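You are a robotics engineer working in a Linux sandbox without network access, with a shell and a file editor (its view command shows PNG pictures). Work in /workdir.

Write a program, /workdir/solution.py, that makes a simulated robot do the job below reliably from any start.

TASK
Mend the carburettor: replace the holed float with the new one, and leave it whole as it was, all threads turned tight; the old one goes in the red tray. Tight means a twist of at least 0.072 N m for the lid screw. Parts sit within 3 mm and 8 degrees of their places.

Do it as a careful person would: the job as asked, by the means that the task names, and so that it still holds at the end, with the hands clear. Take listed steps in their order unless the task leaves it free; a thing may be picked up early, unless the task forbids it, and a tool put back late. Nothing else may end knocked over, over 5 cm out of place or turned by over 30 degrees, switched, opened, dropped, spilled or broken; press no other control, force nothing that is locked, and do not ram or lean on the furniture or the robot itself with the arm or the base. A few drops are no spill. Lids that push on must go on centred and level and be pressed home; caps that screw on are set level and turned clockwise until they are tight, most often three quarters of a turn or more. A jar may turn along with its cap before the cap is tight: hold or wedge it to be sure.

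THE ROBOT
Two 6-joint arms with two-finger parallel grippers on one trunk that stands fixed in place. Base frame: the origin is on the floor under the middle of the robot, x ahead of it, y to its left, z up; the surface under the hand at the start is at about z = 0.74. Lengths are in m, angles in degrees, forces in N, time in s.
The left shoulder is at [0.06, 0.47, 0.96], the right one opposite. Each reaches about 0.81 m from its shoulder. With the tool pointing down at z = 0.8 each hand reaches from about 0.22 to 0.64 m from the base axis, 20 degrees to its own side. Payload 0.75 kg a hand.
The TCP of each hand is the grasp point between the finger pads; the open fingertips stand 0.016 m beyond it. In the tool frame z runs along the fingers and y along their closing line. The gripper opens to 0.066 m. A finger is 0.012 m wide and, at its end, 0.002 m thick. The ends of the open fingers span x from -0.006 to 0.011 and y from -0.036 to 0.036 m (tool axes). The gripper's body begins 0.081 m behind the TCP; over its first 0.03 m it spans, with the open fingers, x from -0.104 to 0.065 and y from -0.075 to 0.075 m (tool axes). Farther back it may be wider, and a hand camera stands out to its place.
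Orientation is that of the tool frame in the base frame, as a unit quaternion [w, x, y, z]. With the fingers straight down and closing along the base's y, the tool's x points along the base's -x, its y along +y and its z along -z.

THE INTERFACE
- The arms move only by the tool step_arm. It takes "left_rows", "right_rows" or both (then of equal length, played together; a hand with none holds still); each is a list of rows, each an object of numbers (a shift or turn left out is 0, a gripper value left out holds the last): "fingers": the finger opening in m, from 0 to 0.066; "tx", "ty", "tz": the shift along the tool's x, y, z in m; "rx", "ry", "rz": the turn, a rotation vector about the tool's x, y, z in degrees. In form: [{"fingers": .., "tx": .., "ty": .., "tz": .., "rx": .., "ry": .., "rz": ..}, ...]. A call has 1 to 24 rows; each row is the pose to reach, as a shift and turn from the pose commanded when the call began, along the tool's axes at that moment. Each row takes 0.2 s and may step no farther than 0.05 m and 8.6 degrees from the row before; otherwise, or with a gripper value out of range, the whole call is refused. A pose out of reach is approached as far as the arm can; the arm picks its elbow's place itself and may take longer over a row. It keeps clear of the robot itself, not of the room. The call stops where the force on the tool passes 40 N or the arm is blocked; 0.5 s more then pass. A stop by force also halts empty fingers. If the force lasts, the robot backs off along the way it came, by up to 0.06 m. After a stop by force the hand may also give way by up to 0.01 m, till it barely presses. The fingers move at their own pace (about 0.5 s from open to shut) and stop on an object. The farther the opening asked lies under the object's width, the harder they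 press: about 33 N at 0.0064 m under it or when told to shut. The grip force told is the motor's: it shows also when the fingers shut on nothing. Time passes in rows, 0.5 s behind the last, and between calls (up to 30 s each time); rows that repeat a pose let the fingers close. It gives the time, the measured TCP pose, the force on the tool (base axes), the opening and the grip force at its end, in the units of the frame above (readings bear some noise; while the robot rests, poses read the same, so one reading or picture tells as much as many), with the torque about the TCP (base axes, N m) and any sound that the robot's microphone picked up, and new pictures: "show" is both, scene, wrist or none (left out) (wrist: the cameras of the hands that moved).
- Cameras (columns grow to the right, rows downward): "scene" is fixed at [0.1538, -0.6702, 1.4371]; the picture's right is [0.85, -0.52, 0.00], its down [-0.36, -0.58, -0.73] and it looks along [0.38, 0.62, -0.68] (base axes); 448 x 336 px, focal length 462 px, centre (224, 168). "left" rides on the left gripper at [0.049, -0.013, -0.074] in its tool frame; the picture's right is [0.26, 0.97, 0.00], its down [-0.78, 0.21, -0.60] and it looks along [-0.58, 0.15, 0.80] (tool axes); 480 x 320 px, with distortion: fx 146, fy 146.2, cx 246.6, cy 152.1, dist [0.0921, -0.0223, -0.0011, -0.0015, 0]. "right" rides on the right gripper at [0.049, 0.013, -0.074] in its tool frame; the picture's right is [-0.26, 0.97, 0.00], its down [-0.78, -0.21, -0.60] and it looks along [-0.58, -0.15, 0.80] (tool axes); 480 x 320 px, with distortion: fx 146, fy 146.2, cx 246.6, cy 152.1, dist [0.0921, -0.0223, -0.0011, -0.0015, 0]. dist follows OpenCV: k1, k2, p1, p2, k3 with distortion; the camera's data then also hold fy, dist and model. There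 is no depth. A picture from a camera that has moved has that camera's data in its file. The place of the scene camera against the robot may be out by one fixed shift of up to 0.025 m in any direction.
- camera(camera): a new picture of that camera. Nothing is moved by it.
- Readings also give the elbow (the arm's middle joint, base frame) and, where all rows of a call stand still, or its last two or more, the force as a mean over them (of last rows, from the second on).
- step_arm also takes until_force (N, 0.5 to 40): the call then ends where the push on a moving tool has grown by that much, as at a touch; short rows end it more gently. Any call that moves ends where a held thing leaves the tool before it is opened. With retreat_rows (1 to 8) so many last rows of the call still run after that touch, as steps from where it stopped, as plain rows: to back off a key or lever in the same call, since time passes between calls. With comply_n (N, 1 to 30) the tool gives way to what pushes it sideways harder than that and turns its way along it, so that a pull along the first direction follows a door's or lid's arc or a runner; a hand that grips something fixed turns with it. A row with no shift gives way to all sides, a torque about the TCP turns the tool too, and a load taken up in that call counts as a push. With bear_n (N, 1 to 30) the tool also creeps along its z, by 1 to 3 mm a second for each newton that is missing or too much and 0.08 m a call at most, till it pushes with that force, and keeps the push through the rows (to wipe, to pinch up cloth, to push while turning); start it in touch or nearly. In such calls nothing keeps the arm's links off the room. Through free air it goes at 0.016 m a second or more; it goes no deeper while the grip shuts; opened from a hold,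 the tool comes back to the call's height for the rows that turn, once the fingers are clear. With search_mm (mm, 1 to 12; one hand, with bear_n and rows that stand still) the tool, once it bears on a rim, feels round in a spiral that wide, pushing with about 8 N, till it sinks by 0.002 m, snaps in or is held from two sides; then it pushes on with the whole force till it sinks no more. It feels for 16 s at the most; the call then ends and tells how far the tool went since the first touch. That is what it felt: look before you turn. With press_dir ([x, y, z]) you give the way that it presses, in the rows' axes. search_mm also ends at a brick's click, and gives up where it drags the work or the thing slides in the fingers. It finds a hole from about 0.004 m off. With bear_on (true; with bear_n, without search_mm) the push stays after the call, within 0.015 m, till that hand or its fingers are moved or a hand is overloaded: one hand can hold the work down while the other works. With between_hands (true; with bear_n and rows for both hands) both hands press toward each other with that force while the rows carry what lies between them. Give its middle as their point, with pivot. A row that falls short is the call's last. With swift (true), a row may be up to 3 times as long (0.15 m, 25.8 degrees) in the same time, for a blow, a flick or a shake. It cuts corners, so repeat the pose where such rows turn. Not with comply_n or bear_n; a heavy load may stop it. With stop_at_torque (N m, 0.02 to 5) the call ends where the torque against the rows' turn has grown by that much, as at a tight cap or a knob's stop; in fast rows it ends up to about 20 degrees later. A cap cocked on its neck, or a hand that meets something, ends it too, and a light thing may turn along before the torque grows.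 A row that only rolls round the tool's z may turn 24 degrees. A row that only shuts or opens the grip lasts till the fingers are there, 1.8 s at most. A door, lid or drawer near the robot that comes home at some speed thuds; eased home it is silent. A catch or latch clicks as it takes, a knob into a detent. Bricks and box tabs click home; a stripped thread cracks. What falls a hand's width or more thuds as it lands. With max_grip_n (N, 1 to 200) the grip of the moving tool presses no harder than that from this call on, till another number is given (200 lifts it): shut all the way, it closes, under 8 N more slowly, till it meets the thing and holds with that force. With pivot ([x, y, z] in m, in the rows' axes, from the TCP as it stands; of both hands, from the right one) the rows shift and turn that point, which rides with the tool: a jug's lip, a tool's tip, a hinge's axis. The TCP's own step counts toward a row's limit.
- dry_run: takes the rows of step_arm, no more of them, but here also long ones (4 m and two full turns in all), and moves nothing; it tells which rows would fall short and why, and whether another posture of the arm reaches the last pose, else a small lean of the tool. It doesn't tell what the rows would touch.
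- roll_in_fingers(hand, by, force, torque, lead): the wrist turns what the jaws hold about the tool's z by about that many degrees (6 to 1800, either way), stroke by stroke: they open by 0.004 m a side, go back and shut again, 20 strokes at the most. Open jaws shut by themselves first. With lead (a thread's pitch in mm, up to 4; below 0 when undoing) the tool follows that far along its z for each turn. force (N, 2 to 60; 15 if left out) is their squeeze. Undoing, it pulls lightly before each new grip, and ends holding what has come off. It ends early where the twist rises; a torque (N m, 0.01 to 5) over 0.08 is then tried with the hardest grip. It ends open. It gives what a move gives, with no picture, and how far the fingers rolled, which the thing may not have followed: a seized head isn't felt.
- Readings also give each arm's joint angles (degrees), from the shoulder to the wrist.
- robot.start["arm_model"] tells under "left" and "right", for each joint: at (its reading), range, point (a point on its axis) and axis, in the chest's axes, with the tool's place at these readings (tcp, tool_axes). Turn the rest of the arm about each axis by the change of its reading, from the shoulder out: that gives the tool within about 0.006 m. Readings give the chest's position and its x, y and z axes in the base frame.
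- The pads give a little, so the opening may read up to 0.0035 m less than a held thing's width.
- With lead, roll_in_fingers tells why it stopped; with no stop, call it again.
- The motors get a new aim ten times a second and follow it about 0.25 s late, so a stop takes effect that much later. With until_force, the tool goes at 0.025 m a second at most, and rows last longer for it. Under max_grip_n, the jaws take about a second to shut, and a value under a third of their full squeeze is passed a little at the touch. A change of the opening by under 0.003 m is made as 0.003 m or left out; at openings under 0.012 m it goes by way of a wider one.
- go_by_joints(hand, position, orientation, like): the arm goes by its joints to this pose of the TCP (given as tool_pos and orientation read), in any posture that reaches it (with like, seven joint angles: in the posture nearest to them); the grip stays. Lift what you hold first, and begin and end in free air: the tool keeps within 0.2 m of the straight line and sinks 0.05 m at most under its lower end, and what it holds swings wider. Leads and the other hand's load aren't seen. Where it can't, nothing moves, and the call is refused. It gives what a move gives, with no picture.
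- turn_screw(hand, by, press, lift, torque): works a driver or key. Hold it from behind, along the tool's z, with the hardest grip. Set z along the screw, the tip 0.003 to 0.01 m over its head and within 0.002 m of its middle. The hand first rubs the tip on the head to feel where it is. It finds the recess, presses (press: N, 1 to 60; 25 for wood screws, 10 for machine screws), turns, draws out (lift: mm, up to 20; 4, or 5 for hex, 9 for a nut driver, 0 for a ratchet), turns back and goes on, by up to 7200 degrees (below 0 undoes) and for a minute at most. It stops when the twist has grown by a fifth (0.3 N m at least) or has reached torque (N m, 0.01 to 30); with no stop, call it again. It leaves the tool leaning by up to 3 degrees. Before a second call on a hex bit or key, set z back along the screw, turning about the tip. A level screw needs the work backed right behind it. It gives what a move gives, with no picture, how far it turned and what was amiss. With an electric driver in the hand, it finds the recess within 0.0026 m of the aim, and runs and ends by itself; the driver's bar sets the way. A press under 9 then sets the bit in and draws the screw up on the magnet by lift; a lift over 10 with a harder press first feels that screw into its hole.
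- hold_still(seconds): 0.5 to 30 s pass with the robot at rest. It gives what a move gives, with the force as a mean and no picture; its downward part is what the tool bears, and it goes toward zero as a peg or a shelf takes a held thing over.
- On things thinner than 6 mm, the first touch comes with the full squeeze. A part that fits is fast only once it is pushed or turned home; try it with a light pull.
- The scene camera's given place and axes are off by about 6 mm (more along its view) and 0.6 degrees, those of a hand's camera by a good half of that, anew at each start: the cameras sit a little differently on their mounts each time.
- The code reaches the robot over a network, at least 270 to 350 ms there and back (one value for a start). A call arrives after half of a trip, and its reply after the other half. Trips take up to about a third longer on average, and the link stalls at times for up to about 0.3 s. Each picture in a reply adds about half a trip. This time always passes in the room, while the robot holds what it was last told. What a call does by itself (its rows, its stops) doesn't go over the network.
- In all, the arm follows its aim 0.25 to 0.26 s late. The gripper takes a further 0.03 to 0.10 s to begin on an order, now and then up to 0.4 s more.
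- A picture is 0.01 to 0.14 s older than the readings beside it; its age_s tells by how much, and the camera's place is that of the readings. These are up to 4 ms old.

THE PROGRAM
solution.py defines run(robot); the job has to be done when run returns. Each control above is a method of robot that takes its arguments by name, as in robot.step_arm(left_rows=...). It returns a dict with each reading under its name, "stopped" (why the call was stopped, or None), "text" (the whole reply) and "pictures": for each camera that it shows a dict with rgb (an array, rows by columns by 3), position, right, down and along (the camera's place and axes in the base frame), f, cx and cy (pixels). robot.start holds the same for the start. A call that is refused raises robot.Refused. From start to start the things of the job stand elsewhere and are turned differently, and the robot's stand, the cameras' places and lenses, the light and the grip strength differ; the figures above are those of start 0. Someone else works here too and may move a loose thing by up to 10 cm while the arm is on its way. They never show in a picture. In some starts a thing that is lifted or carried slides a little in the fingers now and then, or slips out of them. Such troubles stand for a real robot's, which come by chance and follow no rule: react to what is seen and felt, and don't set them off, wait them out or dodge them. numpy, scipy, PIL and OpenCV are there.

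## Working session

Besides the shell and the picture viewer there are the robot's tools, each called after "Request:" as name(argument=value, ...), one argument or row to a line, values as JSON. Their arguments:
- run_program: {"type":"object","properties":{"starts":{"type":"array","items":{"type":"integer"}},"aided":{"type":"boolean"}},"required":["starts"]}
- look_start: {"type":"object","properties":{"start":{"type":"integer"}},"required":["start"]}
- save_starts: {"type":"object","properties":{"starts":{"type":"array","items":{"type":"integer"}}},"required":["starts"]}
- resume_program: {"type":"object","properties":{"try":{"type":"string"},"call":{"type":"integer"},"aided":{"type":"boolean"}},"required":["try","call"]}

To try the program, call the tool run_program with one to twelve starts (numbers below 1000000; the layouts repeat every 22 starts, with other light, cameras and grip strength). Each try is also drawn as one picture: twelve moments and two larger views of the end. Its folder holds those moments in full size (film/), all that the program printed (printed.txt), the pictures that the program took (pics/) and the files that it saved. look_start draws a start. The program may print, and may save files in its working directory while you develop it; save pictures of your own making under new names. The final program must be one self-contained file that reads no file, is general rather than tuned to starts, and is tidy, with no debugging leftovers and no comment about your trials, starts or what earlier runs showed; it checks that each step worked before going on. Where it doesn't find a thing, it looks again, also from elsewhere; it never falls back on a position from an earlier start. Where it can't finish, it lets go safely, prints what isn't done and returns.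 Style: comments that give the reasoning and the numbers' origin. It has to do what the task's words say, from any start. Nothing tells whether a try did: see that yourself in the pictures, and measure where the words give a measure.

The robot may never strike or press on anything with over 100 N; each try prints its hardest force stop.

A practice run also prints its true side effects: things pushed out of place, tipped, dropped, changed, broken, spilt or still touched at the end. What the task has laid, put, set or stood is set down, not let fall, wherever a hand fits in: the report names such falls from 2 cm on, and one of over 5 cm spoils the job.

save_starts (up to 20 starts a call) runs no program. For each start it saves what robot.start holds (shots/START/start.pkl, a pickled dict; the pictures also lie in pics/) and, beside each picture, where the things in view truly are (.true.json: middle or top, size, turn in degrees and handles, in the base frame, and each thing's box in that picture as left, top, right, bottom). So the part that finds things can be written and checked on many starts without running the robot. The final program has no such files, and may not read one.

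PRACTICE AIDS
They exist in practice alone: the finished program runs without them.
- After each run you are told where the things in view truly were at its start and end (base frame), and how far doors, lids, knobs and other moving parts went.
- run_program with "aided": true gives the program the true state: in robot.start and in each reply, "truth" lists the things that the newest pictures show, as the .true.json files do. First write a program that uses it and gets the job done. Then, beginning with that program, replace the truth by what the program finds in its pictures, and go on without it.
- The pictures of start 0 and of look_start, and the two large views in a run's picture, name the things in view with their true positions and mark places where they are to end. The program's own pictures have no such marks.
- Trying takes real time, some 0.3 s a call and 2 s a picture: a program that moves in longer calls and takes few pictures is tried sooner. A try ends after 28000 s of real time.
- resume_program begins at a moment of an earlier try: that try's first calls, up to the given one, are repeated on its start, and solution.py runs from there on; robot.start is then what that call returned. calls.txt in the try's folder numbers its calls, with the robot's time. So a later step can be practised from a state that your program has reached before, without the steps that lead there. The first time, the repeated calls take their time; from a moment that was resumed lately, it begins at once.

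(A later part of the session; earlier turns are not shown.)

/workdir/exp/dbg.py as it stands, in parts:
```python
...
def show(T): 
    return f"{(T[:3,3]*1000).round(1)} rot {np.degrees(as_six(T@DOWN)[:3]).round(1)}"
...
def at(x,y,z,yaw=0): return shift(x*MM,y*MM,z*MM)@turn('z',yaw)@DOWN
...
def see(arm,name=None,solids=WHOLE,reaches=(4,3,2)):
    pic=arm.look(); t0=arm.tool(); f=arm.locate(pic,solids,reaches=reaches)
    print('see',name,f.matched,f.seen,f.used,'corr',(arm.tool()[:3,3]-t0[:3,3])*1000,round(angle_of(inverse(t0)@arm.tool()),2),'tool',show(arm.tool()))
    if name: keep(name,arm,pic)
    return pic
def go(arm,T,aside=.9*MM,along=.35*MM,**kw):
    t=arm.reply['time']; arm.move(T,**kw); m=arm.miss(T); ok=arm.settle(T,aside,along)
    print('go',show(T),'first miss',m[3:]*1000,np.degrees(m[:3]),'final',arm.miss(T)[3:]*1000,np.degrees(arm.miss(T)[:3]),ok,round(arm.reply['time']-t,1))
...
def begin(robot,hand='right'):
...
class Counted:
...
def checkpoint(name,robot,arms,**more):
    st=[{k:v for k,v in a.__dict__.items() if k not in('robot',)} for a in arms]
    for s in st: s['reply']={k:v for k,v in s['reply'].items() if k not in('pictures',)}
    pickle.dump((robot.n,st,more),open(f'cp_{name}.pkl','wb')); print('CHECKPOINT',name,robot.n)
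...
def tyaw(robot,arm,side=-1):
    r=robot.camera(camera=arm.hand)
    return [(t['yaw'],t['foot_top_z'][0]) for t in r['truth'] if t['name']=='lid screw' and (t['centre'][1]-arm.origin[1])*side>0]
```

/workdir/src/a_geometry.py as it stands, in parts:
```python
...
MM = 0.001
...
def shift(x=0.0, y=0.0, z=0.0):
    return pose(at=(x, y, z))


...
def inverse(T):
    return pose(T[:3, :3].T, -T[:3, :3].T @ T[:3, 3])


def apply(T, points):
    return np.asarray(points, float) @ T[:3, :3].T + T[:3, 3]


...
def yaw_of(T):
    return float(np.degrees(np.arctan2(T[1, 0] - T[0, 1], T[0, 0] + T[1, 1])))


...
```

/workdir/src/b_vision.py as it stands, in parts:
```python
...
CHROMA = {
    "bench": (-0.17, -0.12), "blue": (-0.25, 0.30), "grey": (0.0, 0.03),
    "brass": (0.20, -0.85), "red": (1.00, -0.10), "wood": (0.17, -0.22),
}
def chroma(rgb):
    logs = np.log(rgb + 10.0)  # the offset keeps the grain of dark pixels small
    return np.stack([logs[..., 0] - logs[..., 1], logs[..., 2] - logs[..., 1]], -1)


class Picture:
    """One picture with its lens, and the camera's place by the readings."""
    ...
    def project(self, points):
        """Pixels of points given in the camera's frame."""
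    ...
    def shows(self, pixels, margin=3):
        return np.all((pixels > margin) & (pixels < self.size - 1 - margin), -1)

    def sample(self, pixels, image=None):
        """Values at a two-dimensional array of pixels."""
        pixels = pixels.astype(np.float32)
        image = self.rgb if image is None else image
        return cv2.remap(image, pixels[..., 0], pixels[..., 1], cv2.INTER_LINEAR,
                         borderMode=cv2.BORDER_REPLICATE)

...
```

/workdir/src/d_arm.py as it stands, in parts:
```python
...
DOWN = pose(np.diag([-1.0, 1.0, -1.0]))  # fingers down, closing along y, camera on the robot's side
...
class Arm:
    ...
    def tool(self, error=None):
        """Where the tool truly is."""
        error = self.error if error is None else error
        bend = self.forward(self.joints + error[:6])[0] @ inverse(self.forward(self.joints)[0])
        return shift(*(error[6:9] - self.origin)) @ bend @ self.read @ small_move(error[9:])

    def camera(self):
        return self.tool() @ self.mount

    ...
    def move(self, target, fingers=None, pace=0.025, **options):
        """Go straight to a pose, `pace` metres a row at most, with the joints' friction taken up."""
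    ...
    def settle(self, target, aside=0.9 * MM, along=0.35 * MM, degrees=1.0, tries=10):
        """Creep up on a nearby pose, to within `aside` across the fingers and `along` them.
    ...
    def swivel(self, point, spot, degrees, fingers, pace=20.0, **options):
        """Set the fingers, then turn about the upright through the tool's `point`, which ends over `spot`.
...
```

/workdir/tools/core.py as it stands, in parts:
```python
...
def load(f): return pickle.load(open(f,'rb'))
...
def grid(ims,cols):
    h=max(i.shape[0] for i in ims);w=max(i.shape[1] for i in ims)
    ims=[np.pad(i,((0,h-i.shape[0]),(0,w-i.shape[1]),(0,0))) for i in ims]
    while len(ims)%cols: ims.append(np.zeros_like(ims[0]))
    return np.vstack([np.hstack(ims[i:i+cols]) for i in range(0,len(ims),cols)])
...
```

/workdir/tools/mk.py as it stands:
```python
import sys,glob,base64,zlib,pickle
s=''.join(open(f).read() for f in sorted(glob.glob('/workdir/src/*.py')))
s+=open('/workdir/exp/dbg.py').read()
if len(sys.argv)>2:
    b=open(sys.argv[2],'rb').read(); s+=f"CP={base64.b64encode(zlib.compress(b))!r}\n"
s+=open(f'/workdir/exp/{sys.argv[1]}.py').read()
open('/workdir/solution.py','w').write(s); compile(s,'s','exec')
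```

View /workdir/start0/pics/000_scene.png

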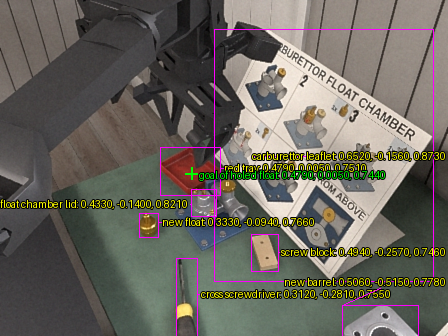

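```bash
cd /workdir; for f in e22base e23 e11 e12 e13 e14 e15; do echo "#### $f"; cat exp/$f.py; done; grep -l roll_in exp/*
```

```text
#### e22base
def line(robot,A,pic=None):
    r=robot.camera(camera=A.hand)
    if pic: keep(pic,A,Picture(r['pictures'][A.hand]))
    out=[];c=None;n=0
    for t in r['truth']:
        if 'lid' in t['name'] and 'centre' in t:
            p=((np.array(t['centre'])-A.origin)*1000).round(0)
            out.append(f"{t['name'][-5:]} {p} y{t['yaw']} t{t['tilt']} f{round(t['foot_top_z'][0]*1000-740)}")
            if 'chamber' in t['name']: c=p
            else: n+=p[2]>50
    print('  ',(apply(A.tool(),[2*MM,0,12*MM])*1000).round(1),A.reply.get('sound') or '',' | '.join(out))
    return c,n

def HH(v): return shift(.002,0,.011)@shift(v[0],v[1],v[2])@small_move(np.r_[v[3],v[4],v[5],0,0,0])@DOWN@turn('z',-90)@shift(z=-.017)
def inhand(A,pic):
    M=inverse(A.mount); S=LID+[screw_head(-1,-.5),screw_head(1,-.5)]
    f=fit_model(pic,S,lambda v:M@HH(v),[.002,.0004,.002,.005,.05,.05],A.fingers()+[(s,inverse(A.camera())) for s in BODY])
    return f.values
def run(robot):
    robot,(A,B),_=restore(robot)
    L=lambda z,x=0,y=0,yaw=90: at(x,y,z,yaw)@shift(x=-2*MM)
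    A.move(L(130,-151,-17),fingers=.04); see(A,None,BODY); A.move(L(60,-151,-17)); see(A,None,BODY); go(A,L(32,-151,-17))
    A.set_fingers(0,2,max_grip_n=200); line(robot,A)
    A.move(L(60,-151,-17))
    for k in range(N):
        var=VARS[k%len(VARS)]
        print('CYCLE',k,var)
        A.move(L(135,-110,0)); v=inhand(A,A.look()); v[4]-=np.radians(2); v[0]+=.3*MM; v[2]+=.4*MM; H=HH(v); print('   hold',v[:3]*1000,np.degrees(v[3:]))
        A.move(L(135)); A.move(L(112)); see(A,None,BODY)
        G=lambda h,yaw=var['yaw']: shift(z=(64+h)*MM)@turn('z',yaw)@inverse(H)
        A.move(G(12)); see(A,None,BODY)
        A.set_fingers(0,2,max_grip_n=var['grip'])
        ok=A.settle(G(10),.6*MM,.9*MM,tries=25); line(robot,A)
        A.move(G(-.5),pace=var['pace']); print('   force',A.force); line(robot,A)
        if var['yaw']:
            y=yaw_of(A.tool()@H)
            for j in range(4): A.swivel(np.array([2,0,12])*MM,apply(A.tool(),np.array([2,0,12])*MM),-y/4,0,pace=1); line(robot,A)
        A.set_fingers(.030,2); A.move(L(112)); see(A,f'd{k}'); c,n=line(robot,A)
        if n<1: return
        A.move(L(98)); A.settle(L(92.5),.7*MM,.8*MM,tries=20); A.set_fingers(0,2,max_grip_n=200); A.move(L(135),pace=.025); c,n=line(robot,A)
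        if n<1: return
#### e23
def tr(robot,A,pic=None):
    r=robot.camera(camera=A.hand)
    if pic: keep(pic,A,Picture(r['pictures'][A.hand]))
    out=[]
    for t in r['truth']:
        if ('lid' in t['name'] or 'block' in t['name']) and 'centre' in t:
            p=((np.array(t['centre'])-A.origin)*1000).round(0)
            out.append(f"{t['name'][-5:]} {p} y{t['yaw']} t{t['tilt']}")
    print('  ',pic,(apply(A.tool(),[3*MM,0,14*MM])*1000).round(1),round(A.opening*1000,1),A.reply.get('sound') or '',' | '.join(out))
def run(robot):
    robot,(A,B),_=restore(robot)
    P=np.array([3,0,14])*MM; S=np.array([0,-31*MM])
    T=lambda z,yaw=90,x=0,y=-31: at(x,y,z,yaw)@shift(x=-3*MM)
    A.move(T(130,60),fingers=.016); A.move(T(102,60)); see(A,'s0'); go(A,T(89.5,60)); see(A,'s1')
    r=A.swivel(P,S,50,0,max_grip_n=200); tr(robot,A,'s2')
    A.move(T(96,125),pace=.003); tr(robot,A,'s3')
    A.move(T(104,125),pace=.003); tr(robot,A,'s4'); see(A)
    A.move(T(135,90)); tr(robot,A,'s5')
    A.move(T(135,90,0,-100)); tr(robot,A,'s6')
    A.move(T(100,70,61,-117)); tr(robot,A,'s7')
    checkpoint('screw',robot,[A,B])
    for k,(z,yaw,x,y) in enumerate([(70,70,61,-117),(55,70,61,-117),(45,70,55,-135),(45,30,67,-100),(45,0,61,-117),(45,-40,61,-117),(45,110,61,-117)]):
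        A.move(T(z,yaw,x,y)); see(A,None); tr(robot,A,f'b{k}')
#### e11
def run(robot):
    robot,(A,B),_=restore(robot)
    A.move(at(0,-31,130,90)); A.move(at(0,0,130,90),fingers=.053); see(A)
    T=at(0,0,78,90)@shift(x=-0*MM)
    A.move(at(0,0,95,90)); A.settle(at(0,0,95,90),.6*MM,1*MM); A.move(T); A.settle(T,.6*MM,1*MM)
    def tq(n=6):
        v=[]
        for k in range(n):
            r=robot.hold_still(seconds=.5); A.take(r); v.append(r['right_wrist_torque'][2])
        return np.array(v)
    for sg in (1,-1,1):
        A.play([{'rz':sg*.3*k} for k in range(1,9)]); print('free',sg,tq(10).mean().round(3))
    A.set_fingers(0,2,max_grip_n=200); print(A.opening,A.grip,A.force)
    for d in [.15]*8+[-.15]*8:
        r=A.play([{'rz':d}]); v=tq(4); print(d,r['right_wrist_torque'][2],v,v.mean().round(3),A.joints[5],round(yaw_of(A.read@DOWN),2))
    for th in (.02,.02,.05,.05,.1,.1,.2):
        A.set_fingers(.053,1); A.play([{'rz':-3}]); A.play([{'rz':.3*k} for k in range(1,7)]); A.set_fingers(0,2)
        y=yaw_of(A.read@DOWN)
        r=A.play([{'rz':.1*k} for k in range(1,25)],stop_at_torque=th); print(th,round(yaw_of(A.read@DOWN)-y,2),r['right_wrist_torque'][2],r['stopped'])
    A.set_fingers(.053,1)
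#### e12
def run(robot):
    robot,(A,B),_=restore(robot)
    T=at(0,-31,86.6,90)@shift(x=-3*MM)
    for steps in ((8,4,4,4,4,4,4,4,4,4),(20,6,6,6,6),(30,6,6),(38,6)):
        A.set_fingers(.014,1); A.move(at(0,-28,100,90)); A.move(at(0,-28,92,90)); A.settle(at(0,-28,92,90)); A.move(T); A.settle(T,1*MM,.35*MM)
        A.set_fingers(0,2,max_grip_n=200); print('start',A.opening,A.grip,A.force,show(A.tool()))
        for d in steps:
            r=A.play([{'tz':-d*MM}]); print('  ',d,A.opening,A.force,show(A.tool()),r['stopped'])
            if A.opening<.005 or r['stopped']: break
        A.set_fingers(.014,1); A.lead[:]=0
#### e13
def run(robot):
    robot,(A,B),_=restore(robot)
    P=np.array([3,0,14])*MM; S=np.array([0,-31*MM])
    def ready(yaw):
        T=at(0,-31,86.6,yaw)@shift(x=-3*MM)
        y=yaw_of(A.tool()@DOWN)
        A.swivel(P,S,yaw-y+.01,.014); ok=A.settle(T,1*MM,.35*MM)
        if not ok: print('unsettled',show(A.tool()))
    def go1(deg,grip,pace,look=True,**o):
        y0=yaw_of(A.tool()@DOWN)
        r=A.swivel(P,S,deg,0,pace=pace,max_grip_n=grip,**o)
        if look or 'sound' in r['text']: print(deg,pace,'w',A.opening,A.grip,'z',round(A.tool()[2,3]*1000,1),r['time'],r.get('sound'),tyaw(robot,A))
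        return r['stopped']
    for k in range(12): ready(125); go1(-70,200,3.5,k%3==2)
    for k in range(12): ready(130); go1(-80,200,20,k%4==3)
    for k in range(8): ready(110); go1(-20,200,1,k%4==3)
    for k in range(4): ready(50); go1(70,200,7)
#### e14
def run(robot):
    robot,(A,B),_=restore(robot)
    P=np.array([3,0,14])*MM; S=np.array([0,31*MM])
    T=lambda z,yaw=-80: at(0,31,z,yaw)@shift(x=-3*MM)
    A.move(T(130),fingers=.016); go(A,T(100),2*MM,2*MM); see(A); go(A,T(88)); see(A)
    for k in range(10):
        A.swivel(P,S,-122-yaw_of(A.tool()@DOWN),.014); A.settle(T(88,-122),1.2*MM,1*MM)
        r=A.swivel(P,S,84,0,max_grip_n=20); print(A.opening,show(A.tool()),tyaw(robot,A,1))
    A.set_fingers(.014,1); A.move(T(135,-38)); A.move(at(0,0,135,90),fingers=.034); see(A,'e0')
    checkpoint('free',robot,[A,B])
    L=lambda z,x=0,y=0: at(x,y,z,90)@shift(x=-2*MM)
    go(A,L(110)); see(A,'e1'); go(A,L(92)); see(A,'e2')
    A.set_fingers(0,2,max_grip_n=200); print(A.opening,A.force,show(A.tool())); see(A,'e3'); true(robot,A,'lid')
    for z in (97,104,115,135,160):
        A.move(L(z),pace=.005); print(A.opening,A.force,show(A.tool())); true(robot,A,'lid','float',pic=f'f{z}')
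    checkpoint('lifted',robot,[A,B])
    A.move(L(160,-70,0)); true(robot,A,'lid','float',pic='g0')
    cv2.imwrite('scene.png',robot.camera(camera='scene')['pictures']['scene']['rgb'][:,:,::-1])
#### e15
def run(robot):
    robot,(A,B),_=restore(robot)
    L=lambda z,x=0,y=0: at(x,y,z,90)@shift(x=-2*MM)
    A.move(L(160,-150,-20)); A.move(L(60,-150,-20)); A.move(L(40,-150,-20)); print(A.force,show(A.tool()))
    r=A.move(L(22,-150,-20),pace=.002,until_force=6); print(A.force,show(A.tool()),r['stopped']); true(robot,A,'lid')
    A.set_fingers(.034,2); true(robot,A,'lid',pic='h0')
    A.move(L(70,-150,-20)); true(robot,A,'lid',pic='h1')
    A.move(L(120,-150,-20),fingers=.066); true(robot,A,'lid',pic='h2')
    checkpoint('down',robot,[A,B])
    for k,(x,y,z,yaw) in enumerate([(0,0,130,90),(0,0,115,45),(0,0,112,0),(0,0,115,-60),(0,30,112,90),(-10,-30,112,120)]):
        A.move(at(x,y,z,yaw)); see(A,f'o{k}',BODY)
    for k,(x,y,z,yaw) in enumerate([(-100,46,130,120),(-100,46,90,170),(-100,46,75,120),(-100,46,75,60),(-125,46,75,0),(-100,46,75,-60),(-100,26,75,90),(-100,46,55,90),(-100,46,120,90),(20,120,130,45),(40,130,100,90),(40,130,100,0)]):
        A.move(at(x,y,z,yaw)); see(A,f'n{k}',BODY)
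exp/e4.py
```

```bash
cd /workdir; for r in 010 011 012 013 014 015; do echo "## $r"; head -c 2500 runs/${r}_start0/printed.txt | cut -c1-220; done
```

```text
## 010
see None 98 108 True corr [-0.4   0.09  0.09] 0.08 tool [ -1.4 -27.8  86.4] rot [  0.4   0.2 100.1]
CONFIG 3 1.2 25 [ -0.9 -27.7  86. ] rot [  0.2  -0.2 100. ] [1.9 1.4 1.9]
   0.05 w 0.008 25.9 turn -15.9 tq 0.02 [-1.5 -1.5  0. ] [  0.1 -30.8  72.3] None
   TRUE lid screw [  0. -31.  66.] [0.009, 0.009, 0.015] -91.0 0 [0.799, 0.814]
see None 93 106 True corr [-0.26  0.16 -0.05] 0.09 tool [ -0.8 -27.5  86.3] rot [  0.2  -0.1 100. ]
CONFIG 3 1.2 200 [  0.5 -29.5  86.4] rot [ -0.5   0.2 100.2] [ 1.  -0.1  0.4]
   0.05 w 0.008 32.6 turn -15.8 tq 0.09 [3.  1.3 5.1] [ -0.  -32.7  72.4] None
   TRUE lid screw [  0. -31.  66.] [0.009, 0.009, 0.015] -100.0 0 [0.799, 0.814]
see None 95 105 True corr [-0.26  0.24 -0.22] 0.12 tool [ -0.3 -27.9  86.3] rot [ 0.7 -0.2 99.9]
CONFIG 3 0.5 200 [ -0.4 -27.9  86.3] rot [-0.4 -0.2 99.7] [ 1.4  2.2 12.4]
   0.05 w 0.008 33.2 turn -11.1 tq -0.1 [0.5 2.4 4.7] [  0.1 -30.8  72.1] stopped in row 8 (right hand): the torque grew by the amount asked; the commanded pose is now the measured one
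   0.08 w 0.0077 32.6 turn -15.0 tq 0.07 [3.2 2.3 0.1] [  0.1 -30.3  72.3] None
   TRUE lid screw [  0. -31.  66.] [0.009, 0.009, 0.015] -103.0 0 [0.799, 0.814]
see None 94 103 True corr [-0.37  0.28 -0.13] 0.1 tool [ -2.1 -28.6  86.1] rot [  0.3   0.5 100. ]
CONFIG 3 2 200 [ -0.6 -27.9  87.1] rot [ -0.  -0. 100.] [ 3.5  5.  -3.3]
   0.05 w 0.0074 32.9 turn -1.6 tq -0.07 [1.1 0.9 0.6] [ -0.1 -31.1  73.3] stopped in row 3 (right hand): the torque grew by the amount asked; the commanded pose is now the measured one
   0.08 w 0.0074 33.1 turn -14.7 tq 0.1 [ 1.1  1.4 -1. ] [  0.1 -30.8  73.4] None
   TRUE lid screw [  0. -31.  66.] [0.009, 0.009, 0.015] -104.0 0 [0.799, 0.814]
see None 93 98 True corr [-0.5   0.14 -0.09] 0.12 tool [  1.7 -32.2  86.3] rot [ -0.   -0.2 100. ]
CONFIG 1 1.2 200 [ -3.  -27.1  86.1] rot [ -0.1  -0.1 100.6] [-1.1 -0.3  1.5]
   0.05 w 0.0077 33.0 turn -15.4 tq 0.1 [-2.5  0.   0.4] [ -0.  -28.3  72.4] None
   TRUE lid screw [  0. -31.  66.] [0.009, 0.009, 0.015] -105.0 0 [0.799, 0.814]
see None 114 122 True corr [-0.46  0.56 -0.11] 0.17 tool [ -3.8 -20.8  86.2] rot [ 0.7 -0.7 99.9]
CONFIG 5 1.2 200 [  1.  -28.6  86.1] rot [  0.    0.5 100. ] [-6.2 -8.5  7.4]
   0.05 w 0.0077 33.0 turn -10.3 tq -0.15 [0.8 1.5 4.5] [ -0.2 -32.9  72.1] stopped in row 8 (right hand): the torque grew by the amount asked; the commanded pose is now the measured one
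   0.08 w 0.0077 33.0 turn -15.0 tq 0.12 [-0.7 -3.5  0.6] [ -0.2 -31.5  72.1] None
 
## 011
free [(False, 0.1, 0.11), (False, 0.2, 0.07), (False, 0.0, 0.07), (False, 0.1, 0.05)]
screw 16 0.02 [(False, 25.4, 0.06), (False, 25.2, 0.06), (False, 16.9, 0.05)] [ -1.3 -28.   89.1] rot [ 0.2  0.5 99.9]
screw 200 0.02 [(False, 32.7, 0.04), (False, 33.1, 0.05), (False, 33.2, 0.07)] [ -0.6 -29.   89.2] rot [-0.3  0.7 99.7]
   TRUE lid screw [  0. -31.  66.] [0.009, 0.009, 0.015] -90.0 0 [0.799, 0.814]
see None 163 181 True corr [-0.18 -0.33 -0.56] 0.32 tool [ -1.3  -0.7 130.4] rot [  0.3  -0.5 100.4]
boss 10 0.08 0.087 (False, 8.1, 0.17)
boss 16 0.125 0.133 (False, 15.0, 0.21)
boss 24 0.148 0.155 (True, 19.3, -0.2)
boss 200 0.237 0.245 (True, 32.9, -0.27)
## 012
70 200 {} turn 69.7 w 0.0074 33.3 z 87.4 [-3.7 -3.8  0. ] False [(-34.0, 0.799)]
70 200 {} turn 69.4 w 0.0074 33.1 z 87.1 [1.8 1.8 4.2] False [(35.0, 0.799)]
-40 200 {'stop_at_torque': 0.02} turn -40.1 w 0.0077 32.7 z 86.3 [ 3.5  2.1 -0.3] False [(-4.0, 0.799)]
-40 200 {'stop_at_torque': 0.02} turn -39.5 w 0.0077 33.1 z 86.3 [-0.9 -1.6 -0.1] False [(-44.0, 0.799)]
-40 200 {'stop_at_torque': 0.02} turn -39.1 w 0.0077 32.9 z 86.5 [-3.3 -4.6 -0.8] False [(-83.0, 0.799)]
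-40 200 {'stop_at_torque': 0.02} turn -9.8 w 0.0074 32.8 z 87.0 [0.2 1.5 3.5] True [(-92.0, 0.799)]
-40 200 {'stop_at_torque': 0.03} turn -1.8 w 0.0074 32.5 z 86.8 [0.5 0.5 3.4] True [(-95.0, 0.799)]
-40 200 {'stop_at_torque': 0.04} turn -0.7 w 0.0077 33.2 z 86.6 [1.3 0.7 0.2] True [(-95.0, 0.799)]
-40 200 {'stop_at_torque': 0.05} turn -6.6 w 0.0077 33.1 z 86.3 [ 0.   1.  -0.2] True [(-95.0, 0.799)]
-40 200 {'stop_at_torque': 0.06} turn -4.3 w 0.0077 32.6 z 86.4 [ 0.2  1.8 -0.3] True [(-95.0, 0.799)]
-40 200 {'stop_at_torque': 0.07} turn -39.0 w 0.008 33.6 z 86.4 [3.1 0.8 0.3] False [(-98.0, 0.799)]
-40 200 {'stop_at_torque': 0.07} turn -39.6 w 0.0077 33.0 z 86.5 [ 0.3 -3.3  0. ] False [(-102.0, 0.799)]
70 200 {} turn 69.9 w 0.0077 33.4 z 86.5 [-4.  -1.7  5.2] False [(-45.0, 0.799)]
70 200 {} turn 70.2 w 0.0077 32.6 z 86.5 [0.  1.5 4.3] False [(25.0, 0.799)]
-70 8 {} turn -69.9 w 0.0083 9.5 z 86.6 [5.2 4.4 0.1] False [(-44.0, 0.799)]
-70 8 {} turn -70.0 w 0.0086 5.2 z 86.5 [ 2.1  1.4 -0.4] False [(-75.0, 0.799)]
-70 8 {} turn -69.6 w 0.008 9.3 z 87.3 [-0.9  1.2  0.2] False [(-81.0, 0.799)]
-70 12 {} turn -69.8 w 0.008 22.5 z 86.6 [ 4.   3.  -0.8] False [(-91.0, 0.799)]
-70 12 {} turn -69.3 w 0.008 23.6 z 86.5 [-0.3  0.6  1.2] False [(-92.0, 0.799)]
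-70 16 {} turn -69.4 w 0.008 15.2 z 86.4 [4.5 5.1 3.5] False [(-92.0, 0.799)]
-70 16 {} turn -69.3 w 0.008 16.0 z 86.5 [-0.3 -1.6  0.5] False [(-92.0, 0.799)]
-70 20 {} turn -69.3 w 0.008 21.5 z 86.4 [-0.9 -1.1  1.8] False [(-93.0, 0.799)]
-70 20 {} turn -69.8 w 0.008 21.2 z 86.4 [-1.   0.3  2.4] False [(-94.0, 0.799)]
-70 25 {} turn -69.5 w 0.008 24.9 z 86.5 [-0.7 -1.7  2.7] False [(-94.0, 0.799)]
-70 25 {} turn -69.6 w 0.008 24.1 z 86.5 [-0.6  0.2  1.2] False [(-95.0, 0.799)]
-70 200 {} turn -69.4 w 0.0077 33.2 z 86.7 [1.  0.1 0. ] False [(-96.0, 0.799)]
-70 200 {} turn -69.3 w 0.0077 33.4 z 86.4 [1.9 0.8 1.4] False [(-97.0, 0.799)]
-70 200 {} turn -69.5 w 0.0077 32.7 z 86.5 [2.8 1.4 2.8] False [(-101.0, 0.799)]
-70 200 {} turn -69.5 w 0.0077 33.1
## 013
see None 178 196 True corr [ 0.    0.15 -0.43] 0.29 tool [  0.6  -1.4 130.2] rot [ 0.2  0.  89.9]
free 1 0.093
free -1 -0.097
free 1 0.069
0.0467 33.2 [-1.6  -0.97  0.24]
0.15 0.07 [0.08 0.04 0.07 0.1 ] 0.073 -42.8 88.05
0.15 0.09 [0.09 0.12 0.11 0.11] 0.108 -42.8 88.05
0.15 0.07 [0.07 0.08 0.09 0.04] 0.07 -42.8 88.05
0.15 0.1 [0.11 0.09 0.09 0.1 ] 0.098 -42.8 88.05
0.15 0.35 [0.32 0.34 0.31 0.37] 0.335 -42.8 88.05
0.15 0.29 [0.28 0.24 0.28 0.27] 0.268 -42.7 87.97
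0.15 0.3 [0.29 0.29 0.25 0.25] 0.27 -42.7 87.97
0.15 0.39 [0.48 0.42 0.43 0.4 ] 0.432 -42.3 87.57
-0.15 0.4 [0.41 0.42 0.39 0.45] 0.418 -42.2 87.57
-0.15 0.07 [0.09 0.1  0.08 0.1 ] 0.092 -42.2 87.57
-0.15 0.08 [0.11 0.1  0.11 0.11] 0.108 -42.2 87.49
-0.15 0.1 [0.11 0.11 0.1  0.08] 0.1 -42.2 87.49
-0.15 -0.08 [-0.14 -0.09 -0.11 -0.1 ] -0.11 -42.2 87.49
-0.15 -0.09 [-0.09 -0.1  -0.11 -0.09] -0.098 -42.2 87.49
-0.15 -0.08 [-0.1  -0.1  -0.06 -0.09] -0.088 -42.2 87.49
-0.15 -0.02 [-0.04 -0.04  0.   -0.01] -0.022 -42.2 87.49
0.02 0.0 -0.03 stopped in row 4 (right hand): the torque grew by the amount asked; the commanded pose is now the measured one
0.02 0.0 0.07 stopped in row 5 (right hand): the torque grew by the amount asked; the commanded pose is now the measured one
0.05 0.0 0.04 stopped in row 8 (right hand): the torque grew by the amount asked; the commanded pose is now the measured one
0.05 -0.08 0.07 stopped in row 8 (right hand): the torque grew by the amount asked; the commanded pose is now the measured one
0.1 0.0 0.05 stopped in row 5 (right hand): the torque grew by the amount asked; the commanded pose is now the measured one
0.1 0.16 0.0 stopped in row 9 (right hand): the torque grew by the amount asked; the commanded pose is now the measured one
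0.2 0.0 -0.03 stopped in row 12 (right hand): the torque grew by the amount asked; the commanded pose is now the measured one
## 014
start 0.008 32.5 [ 3.43  3.02 -0.83] [ -0.2 -27.6  86.2] rot [-0.1 -0.1 90.5]
   8 0.008 [  4.5   2.9 -10.5] [  0.  -27.2  86.2] rot [ 0.1  0.1 90.5] None
   4 0.008 [  4.7   3.4 -17.8] [ -0.1 -27.2  86.3] rot [-0.1  0.  90.5] None
   4 0.0077 [  7.5   5.1 -19.6] [ -0.3 -27.4  87.3] rot [ 0.1  0.3 90.5] None
   4 0.0 [0.5 1.6 0.1] [ -0.2 -29.3 104.4] rot [ 0.1  0.4 90.4] stopped in row 1 (right hand): the held thing left the tool; the commanded pose is now the measured one
start 0.008 33.2 [0.32 0.44 1.92] [  0.  -27.6  86.6] rot [-0.3 -0.1 90. ]
   20 0.0077 [  5.6   4.7 -17.4] [ -0.1 -28.4  88.4] rot [-0.   0.4 89.9] None
   6 0.0 [2.1 2.7 0. ] [ -3.2 -32.6  96.8] rot [ 0.3  2.1 89.8] stopped in row 1 (right hand): the held thing left the tool; the commanded pose is now the measured one
start 0.008 33.1 [-3.78 -3.22  0.2 ] [  0.5 -28.2  86.6] rot [ 0.4  0.  89.8]
   30 0.0 [1.1 0.9 1. ] [ -2.6 -32.1 103.8] rot [ 0.5  1.8 89.7] stopped in row 1 (right hand): the held thing left the tool; the commanded pose is now the measured one
start 0.008 32.8 [-3.22 -2.34  1.85] [  0.4 -27.6  86.3] rot [-0.1 -0.1 89.8]
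   38 0.0 [ 1.4  1.  -0.9] [ -0.6 -29.6 110.4] rot [ 0.5  1.8 89.5] stopped in row 1 (right hand): the held thing left the tool; the commanded pose is now the measured one
## 015
-70 3.5 w 0.0074 32.9 z 87.3 69.5 None [(-100.0, 0.799)]
-70 3.5 w 0.0074 32.6 z 87.2 97.8 None [(-103.0, 0.799)]
-70 3.5 w 0.0077 32.9 z 86.6 127.4 None [(-107.0, 0.799)]
-70 3.5 w 0.0077 33.7 z 86.6 157.1 None [(-109.0, 0.799)]
-80 20 w 0.0077 33.5 z 86.7 194.7 None [(-110.0, 0.799)]
unsettled [ -0.6 -28.1  86.5] rot [ -0.4  -0.4 129.9]
-80 20 w 0.0074 33.3 z 87.6 239.7 None [(-111.0, 0.799)]
-80 20 w 0.0074 32.7 z 87.5 271.5 None [(-112.0, 0.799)]
-20 1 w 0.0077 33.1 z 86.6 306.4 None [(-114.0, 0.799)]
-20 1 w 0.0077 33.2 z 86.6 340.3 None [(-116.0, 0.799)]
70 7 w 0.0077 32.7 z 86.7 348.5 None [(-115.0, 0.799)]
70 7 w 0.0074 33.4 z 86.9 354.6 None [(-114.0, 0.799)]
70 7 w 0.0074 33.4 z 87.5 365.7 None [(-113.0, 0.799)]
70 7 w 0.0077 33.1 z 86.4 375.3 None [(-111.0, 0.799)]
```

```bash
cd /workdir; cat > exp/e33.py <<'EOF'
def run(robot):
    robot=Counted(robot); A,B=begin(robot)
    P=np.array([3,0,14])*MM; S=np.array([0,-31*MM])
    T=lambda z,yaw=90: at(0,-31,z,yaw)@shift(x=-3*MM)
    A.move(T(130),fingers=.016); A.move(T(100)); see(A,'s0'); go(A,T(89)); see(A,'s1')
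    checkpoint('at',robot,[A,B])
    def ready(yaw):
        y=yaw_of(A.tool()@DOWN)
        A.swivel(P,S,yaw-y+.01,.014); ok=A.settle(T(86.7,yaw),1*MM,.35*MM)
        if not ok: print('unsettled',show(A.tool()))
    def go1(deg,grip,pace,look=True,**o):
        r=A.swivel(P,S,deg,0,pace=pace,max_grip_n=grip,**o)
        a=tyaw(robot,A) if look else None
        print(deg,pace,'w',A.opening,A.grip,'z',round(A.tool()[2,3]*1000,1),r['time'],r.get('sound'),r['right_wrist_torque'][2],a)
        return a
    print(tyaw(robot,A))
    for k in range(12):
        ready(50); a=go1(80,20,4)
        if a and abs(a[0][0]+90)>40: break
    for k in range(4): ready(130); go1(-80,20,20)
    for k in range(20): ready(130); go1(-80,20,4,k%2==1)
    for k in range(10):
        ready(130)
        for j in range(4): go1(-20,20,1,j==3 and k%2==1)
EOF
python tools/mk.py e33
```

```text
(no output)
```

Request:
run_program(
  starts=[44],
  aided=true,
)

```text
start 44: the program ran to its end; ended at 616 s after 272 calls; force stops 0; side effects: cb screw1 is still touched; picture: runs/038_start44/film.png
truly, at the start (base frame, m): new float middle [0.333, -0.094, 0.766], turned -22.0 degrees; float chamber lid middle [0.433, -0.14, 0.821], turned -90.0 degrees; lid screw middle [0.433, -0.109, 0.806], turned -90.0 degrees; lid screw middle [0.433, -0.171, 0.806], turned -90.0 degrees; red tray top [0.479, 0.005, 0.744], turned -81.0 degrees; screw block middle [0.494, -0.257, 0.746], turned -110.0 degrees; cross screwdriver middle [0.312, -0.281, 0.755], turned 67.0 degrees; new barrel middle [0.506, -0.515, 0.778], turned -90.0 degrees; carburettor leaflet middle [0.652, -0.156, 0.873], turned -89.0 degrees; finned head middle [0.348, -0.5, 0.755], turned -90.0 degrees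; red tray middle [0.479, 0.005, 0.751], turned 99.0 degrees; new piston middle [0.433, -0.625, 0.762], turned -90.0 degrees; brass washer middle [0.328, -0.61, 0.757], turned -90.0 degrees; black plug cap middle [0.518, -0.625, 0.761], turned -90.0 degrees; head nut middle [0.276, -0.61, 0.754], turned -90.0 degrees
truly, at the end (base frame, m): new float middle [0.333, -0.094, 0.766], turned -22.0 degrees; float chamber lid middle [0.433, -0.14, 0.821], turned -90.0 degrees; lid screw middle [0.433, -0.171, 0.806], turned -102.0 degrees; red tray top [0.479, 0.005, 0.744], turned -81.0 degrees; screw block middle [0.494, -0.257, 0.746], turned -110.0 degrees; cross screwdriver middle [0.312, -0.281, 0.755], turned 67.0 degrees; red tray middle [0.479, 0.005, 0.751], turned 99.0 degrees; carburettor leaflet middle [0.652, -0.156, 0.873], turned -89.0 degrees; finned head middle [0.348, -0.5, 0.755], turned -90.0 degrees; new barrel middle [0.506, -0.515, 0.778], turned -90.0 degrees
 18.9 z 87.0 241.5 None 0.1 [(-95.0, 0.799)]
-80 4 w 0.0077 18.9 z 87.1 251.7 None 0.1 None
-80 4 w 0.008 19.3 z 86.1 264.2 None 0.14 [(-96.0, 0.799)]
-80 4 w 0.0078 21.1 z 87.2 274.6 None 0.11 None
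unsettled [ -1.6 -28.1  87.9] rot [  0.3  -0.2 130.1]
-80 4 w 0.0078 22.0 z 87.1 294.5 None 0.11 [(-96.0, 0.799)]
-80 4 w 0.0077 21.5 z 86.9 308.6 None 0.1 None
-80 4 w 0.008 19.2 z 86.3 319.9 None 0.11 [(-97.0, 0.799)]
-80 4 w 0.008 19.2 z 86.0 336.5 None 0.08 None
-80 4 w 0.008 19.1 z 86.4 344.1 None 0.12 [(-97.0, 0.799)]
-20 1 w 0.0075 21.7 z 87.1 358.7 None 0.02 None
-20 1 w 0.0077 22.1 z 87.0 363.9 None 0.07 None
-20 1 w 0.0077 21.8 z 87.0 369.2 None 0.05 None
-20 1 w 0.0077 21.7 z 87.0 374.4 None 0.07 None
-20 1 w 0.0077 20.9 z 86.9 381.8 None 0.08 None
-20 1 w 0.0077 20.0 z 87.2 387.1 None 0.1 None
-20 1 w 0.0077 20.3 z 87.0 392.3 None 0.1 None
-20 1 w 0.0077 20.5 z 87.0 397.5 None 0.08 [(-99.0, 0.799)]
-20 1 w 0.0077 21.3 z 87.0 406.6 None 0.02 None
-20 1 w 0.0077 21.8 z 87.1 411.8 None 0.09 None
-20 1 w 0.0077 21.6 z 87.1 417.1 None 0.12 None
-20 1 w 0.0077 22.0 z 87.0 422.3 None 0.09 None
-20 1 w 0.0077 19.6 z 87.2 439.5 None 0.05 None
-20 1 w 0.0077 19.8 z 87.1 444.7 None 0.06 None
-20 1 w 0.0077 19.3 z 87.2 450.0 None 0.05 None
-20 1 w 0.0077 19.4 z 87.2 455.2 None 0.12 [(-100.0, 0.799)]
-20 1 w 0.0077 21.1 z 87.0 463.5 None 0.07 None
-20 1 w 0.0077 21.9 z 87.2 468.7 None 0.04 None
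-20 1 w 0.0077 21.5 z 87.0 474.0 None 0.11 None
-20 1 w 0.0077 21.5 z 87.0 479.2 None 0.11 None
-20 1 w 0.0077 21.8 z 87.3 488.2 None 0.07 None
-20 1 w 0.0077 21.3 z 87.3 493.5 None 0.1 None
-20 1 w 0.0077 21.3 z 86.9 498.7 None 0.06 None
-20 1 w 0.0075 21.1 z 87.0 503.9 None 0.08 [(-100.0, 0.799)]
-20 1 w 0.008 20.4 z 86.2 518.1 None 0.07 None
-20 1 w 0.008 20.3 z 86.0 523.3 None 0.09 None
-20 1 w 0.008 20.3 z 86.1 528.5 None 0.09 None
-20 1 w 0.0078 20.9 z 86.3 533.8 None 0.01 None
-20 1 w 0.0078 20.6 z 87.2 542.8 None 0.1 None
-20 1 w 0.0077 20.0 z 87.4 548.0 None 0.08 None
-20 1 w 0.0077 19.9 z 87.3 553.2 None 0.1 None
-20 1 w 0.0077 19.8 z 87.5 558.5 None 0.09 [(-101.0, 0.799)]
-20 1 w 0.0077 20.2 z 87.0 572.5 None 0.02 None
-20 1 w 0.0077 20.6 z 87.4 577.8 None 0.16 None
-20 1 w 0.0077 20.6 z 87.4 583.0 None 0.08 None
-20 1 w 0.0077 20.5 z 87.5 588.2 None 0.1 None
-20 1 w 0.0077 19.0 z 86.9 599.6 None 0.05 None
-20 1 w 0.0077 19.4 z 87.5 604.8 None 0.07 None
-20 1 w 0.0077 19.1 z 87.8 610.0 None 0.12 None
-20 1 w 0.0077 19.0 z 87.9 615.4 None 0.05 [(-102.0, 0.799)]
```

```bash
cd /workdir; head -c 3500 runs/038_start44/printed.txt
```

```text
mount [-3.21 -1.67  1.59] 0.8289473684210527
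see c0 169 180 True corr [-2.94  4.29  4.25] 5.5 tool [-24.1   1.9 150.6] rot [ 4.8  1.8 -0.4]
see c1 182 198 True corr [-0.95 -0.14 -1.1 ] 0.46 tool [-20.7  -1.1 131.2] rot [ 0.3  0.5 40.1]
see s0 107 117 True corr [-1.36  0.28 -0.02] 0.35 tool [ -2.1 -28.3 100.4] rot [ 0.2  0.4 90.5]
go [  0. -28.  89.] rot [ 0.  0. 90.] first miss [-0.15  0.7  -1.15] [0.09 0.11 0.36] final [-0.63  0.47  0.08] [0.06 0.07 0.09] True 9.3
see s1 102 117 True corr [-0.33  0.2  -0.28] 0.16 tool [  0.1 -28.4  88.8] rot [ 0.2  0.1 90.1]
CHECKPOINT at 23
[(-90.0, 0.799)]
80 4 w 0.0077 20.7 z 87.0 45.9 None -0.12 [(-84.0, 0.799)]
80 4 w 0.0077 20.5 z 87.5 55.3 None -0.08 [(-26.0, 0.799)]
-80 20 w 0.0077 19.5 z 87.0 63.2 None 0.1 [(-88.0, 0.799)]
-80 20 w 0.0075 21.5 z 87.2 68.1 None 0.08 [(-90.0, 0.799)]
-80 20 w 0.0075 19.9 z 86.8 80.8 None 0.08 [(-90.0, 0.799)]
-80 20 w 0.0075 20.7 z 87.0 85.8 None 0.11 [(-90.0, 0.799)]
-80 4 w 0.0077 20.4 z 87.0 105.0 None 0.11 None
-80 4 w 0.0077 20.8 z 87.2 115.3 None 0.08 [(-91.0, 0.799)]
-80 4 w 0.0075 21.0 z 87.5 127.0 None 0.13 None
unsettled [ -2.1 -28.9  86.2] rot [ -0.3  -0.  129.9]
-80 4 w 0.0078 20.7 z 85.8 146.6 None 0.13 [(-92.0, 0.799)]
-80 4 w 0.0075 18.5 z 88.5 156.1 None 0.06 None
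-80 4 w 0.0075 20.9 z 87.4 167.6 None 0.14 [(-93.0, 0.799)]
-80 4 w 0.0075 18.8 z 86.9 179.3 None 0.13 None
-80 4 w 0.0075 20.6 z 87.2 189.6 None 0.12 [(-94.0, 0.799)]
-80 4 w 0.0075 20.9 z 87.4 197.4 None 0.12 None
-80 4 w 0.008 20.9 z 86.0 213.5 None 0.11 [(-95.0, 0.799)]
-80 4 w 0.0078 20.1 z 87.1 229.0 None 0.1 None
-80 4 w 0.0077 18.9 z 87.0 241.5 None 0.1 [(-95.0, 0.799)]
-80 4 w 0.0077 18.9 z 87.1 251.7 None 0.1 None
-80 4 w 0.008 19.3 z 86.1 264.2 None 0.14 [(-96.0, 0.799)]
-80 4 w 0.0078 21.1 z 87.2 274.6 None 0.11 None
unsettled [ -1.6 -28.1  87.9] rot [  0.3  -0.2 130.1]
-80 4 w 0.0078 22.0 z 87.1 294.5 None 0.11 [(-96.0, 0.799)]
-80 4 w 0.0077 21.5 z 86.9 308.6 None 0.1 None
-80 4 w 0.008 19.2 z 86.3 319.9 None 0.11 [(-97.0, 0.799)]
-80 4 w 0.008 19.2 z 86.0 336.5 None 0.08 None
-80 4 w 0.008 19.1 z 86.4 344.1 None 0.12 [(-97.0, 0.799)]
-20 1 w 0.0075 21.7 z 87.1 358.7 None 0.02 None
-20 1 w 0.0077 22.1 z 87.0 363.9 None 0.07 None
-20 1 w 0.0077 21.8 z 87.0 369.2 None 0.05 None
-20 1 w 0.0077 21.7 z 87.0 374.4 None 0.07 None
-20 1 w 0.0077 20.9 z 86.9 381.8 None 0.08 None
-20 1 w 0.0077 20.0 z 87.2 387.1 None 0.1 None
-20 1 w 0.0077 20.3 z 87.0 392.3 None 0.1 None
-20 1 w 0.0077 20.5 z 87.0 397.5 None 0.08 [(-99.0, 0.799)]
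-20 1 w 0.0077 21.3 z 87.0 406.6 None 0.02 None
-20 1 w 0.0077 21.8 z 87.1 411.8 None 0.09 None
-20 1 w 0.0077 21.6 z 87.1 417.1 None 0.12 None
-20 1 w 0.0077 22.0 z 87.0 422.3 None 0.09 None
-20 1 w 0.0077 19.6 z 87.2 439.5 None 0.05 None
-20 1 w 0.0077 19.8 z 87.1 444.7 None 0.06 None
-20 1 w 0.0077 19.3 z 87.2 450.0 None 0.05 None
-20 1 w 0.0077 19.4 z 87.2 455.2 None 0.12 [(-100.0, 0.799)]
-20 1 w 0.0077 21.1 z 87.0 463.5 None 0.07 None
-20 1 w 0.0077 21.9 z 87.2 468.7 None 0.04 None
-20 1 w 0.0077 21.5 z 87.0 474.0 None 0.11 None
-20 1 w 0.0077 21.5 z 87.0 479.2 None 0.11 None
-20 1 w 0.0077 21.8 z 87.3 488.2 None 0.07 None
-20 1 w 0.0077 21.3 z 87.3 493.5 None 0.1 None
-20 1 w 0.0077 21.3 z 86.9 498.7 None 0.06 None
-20 1 w 0.0075 21.1 z 87.0 503.9 None 0.08 [(-100.0, 0.799)]
-20 1 w 0.008 20.4 z 86.2 518.1 None 0.07 None
-20 1 w 0.008 20.3 z 86.0 523.3 None 0.09 None
-20 1 w 0.008 20.3 z 86.1 528.5 None 0.09 None
-20 1 w 0.0078 20.9 z 86.3 533.8 Non
```

```bash
cd /workdir; cp -r src src_old; cat > tools/t6.py <<'EOF'
exec(open('tools/core.py').read())
import json
def colours(picture,camera):
    shades=chroma(cv2.GaussianBlur(picture.rgb,(0,0),0.7))
    g=np.stack(np.meshgrid(np.arange(-.05,.2,.01),np.arange(-.25,.25,.01),[0]),-1).reshape(-1,3)+np.r_[camera[:2,3],0]
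    px=picture.project(apply(inverse(camera),g)); px=px[picture.shows(px)]
    s=picture.sample(px[None],shades)[0]
    b=np.array(CHROMA['bench'])
    for r in (.2,.12,.07,.07): b=np.median(s[np.linalg.norm(s-b,axis=1)<r],0)
    pal=np.array(list(CHROMA.values()))-CHROMA['bench']+b
    return np.argmin(np.linalg.norm(shades[:,:,None]-pal,axis=3),2),b
COL=np.array([(60,120,60),(255,80,0),(160,160,160),(0,220,255),(0,0,255),(120,160,220)],np.uint8)
ims=[]
for s in map(int,sys.argv[1:]):
    st=load(f'shots/{s}/start.pkl'); p=Picture(st['pictures']['right'])
    l,b=colours(p,shift(z=-.74)@p.read); print(s,b)
    ims+= [p.rgb[:,:,::-1].astype(np.uint8),COL[l]]
cv2.imwrite('view/a.png',grid(ims,4))
EOF
python tools/t6.py 0 1 2 3 4 7 12 19
```

```text
0 [-0.137 -0.093]
1 [-0.097 -0.1  ]
2 [-0.151 -0.081]
3 [-0.13  -0.165]
4 [-0.117 -0.093]
7 [-0.17  -0.065]
12 [-0.125 -0.16 ]
19 [-0.16  -0.125]
```

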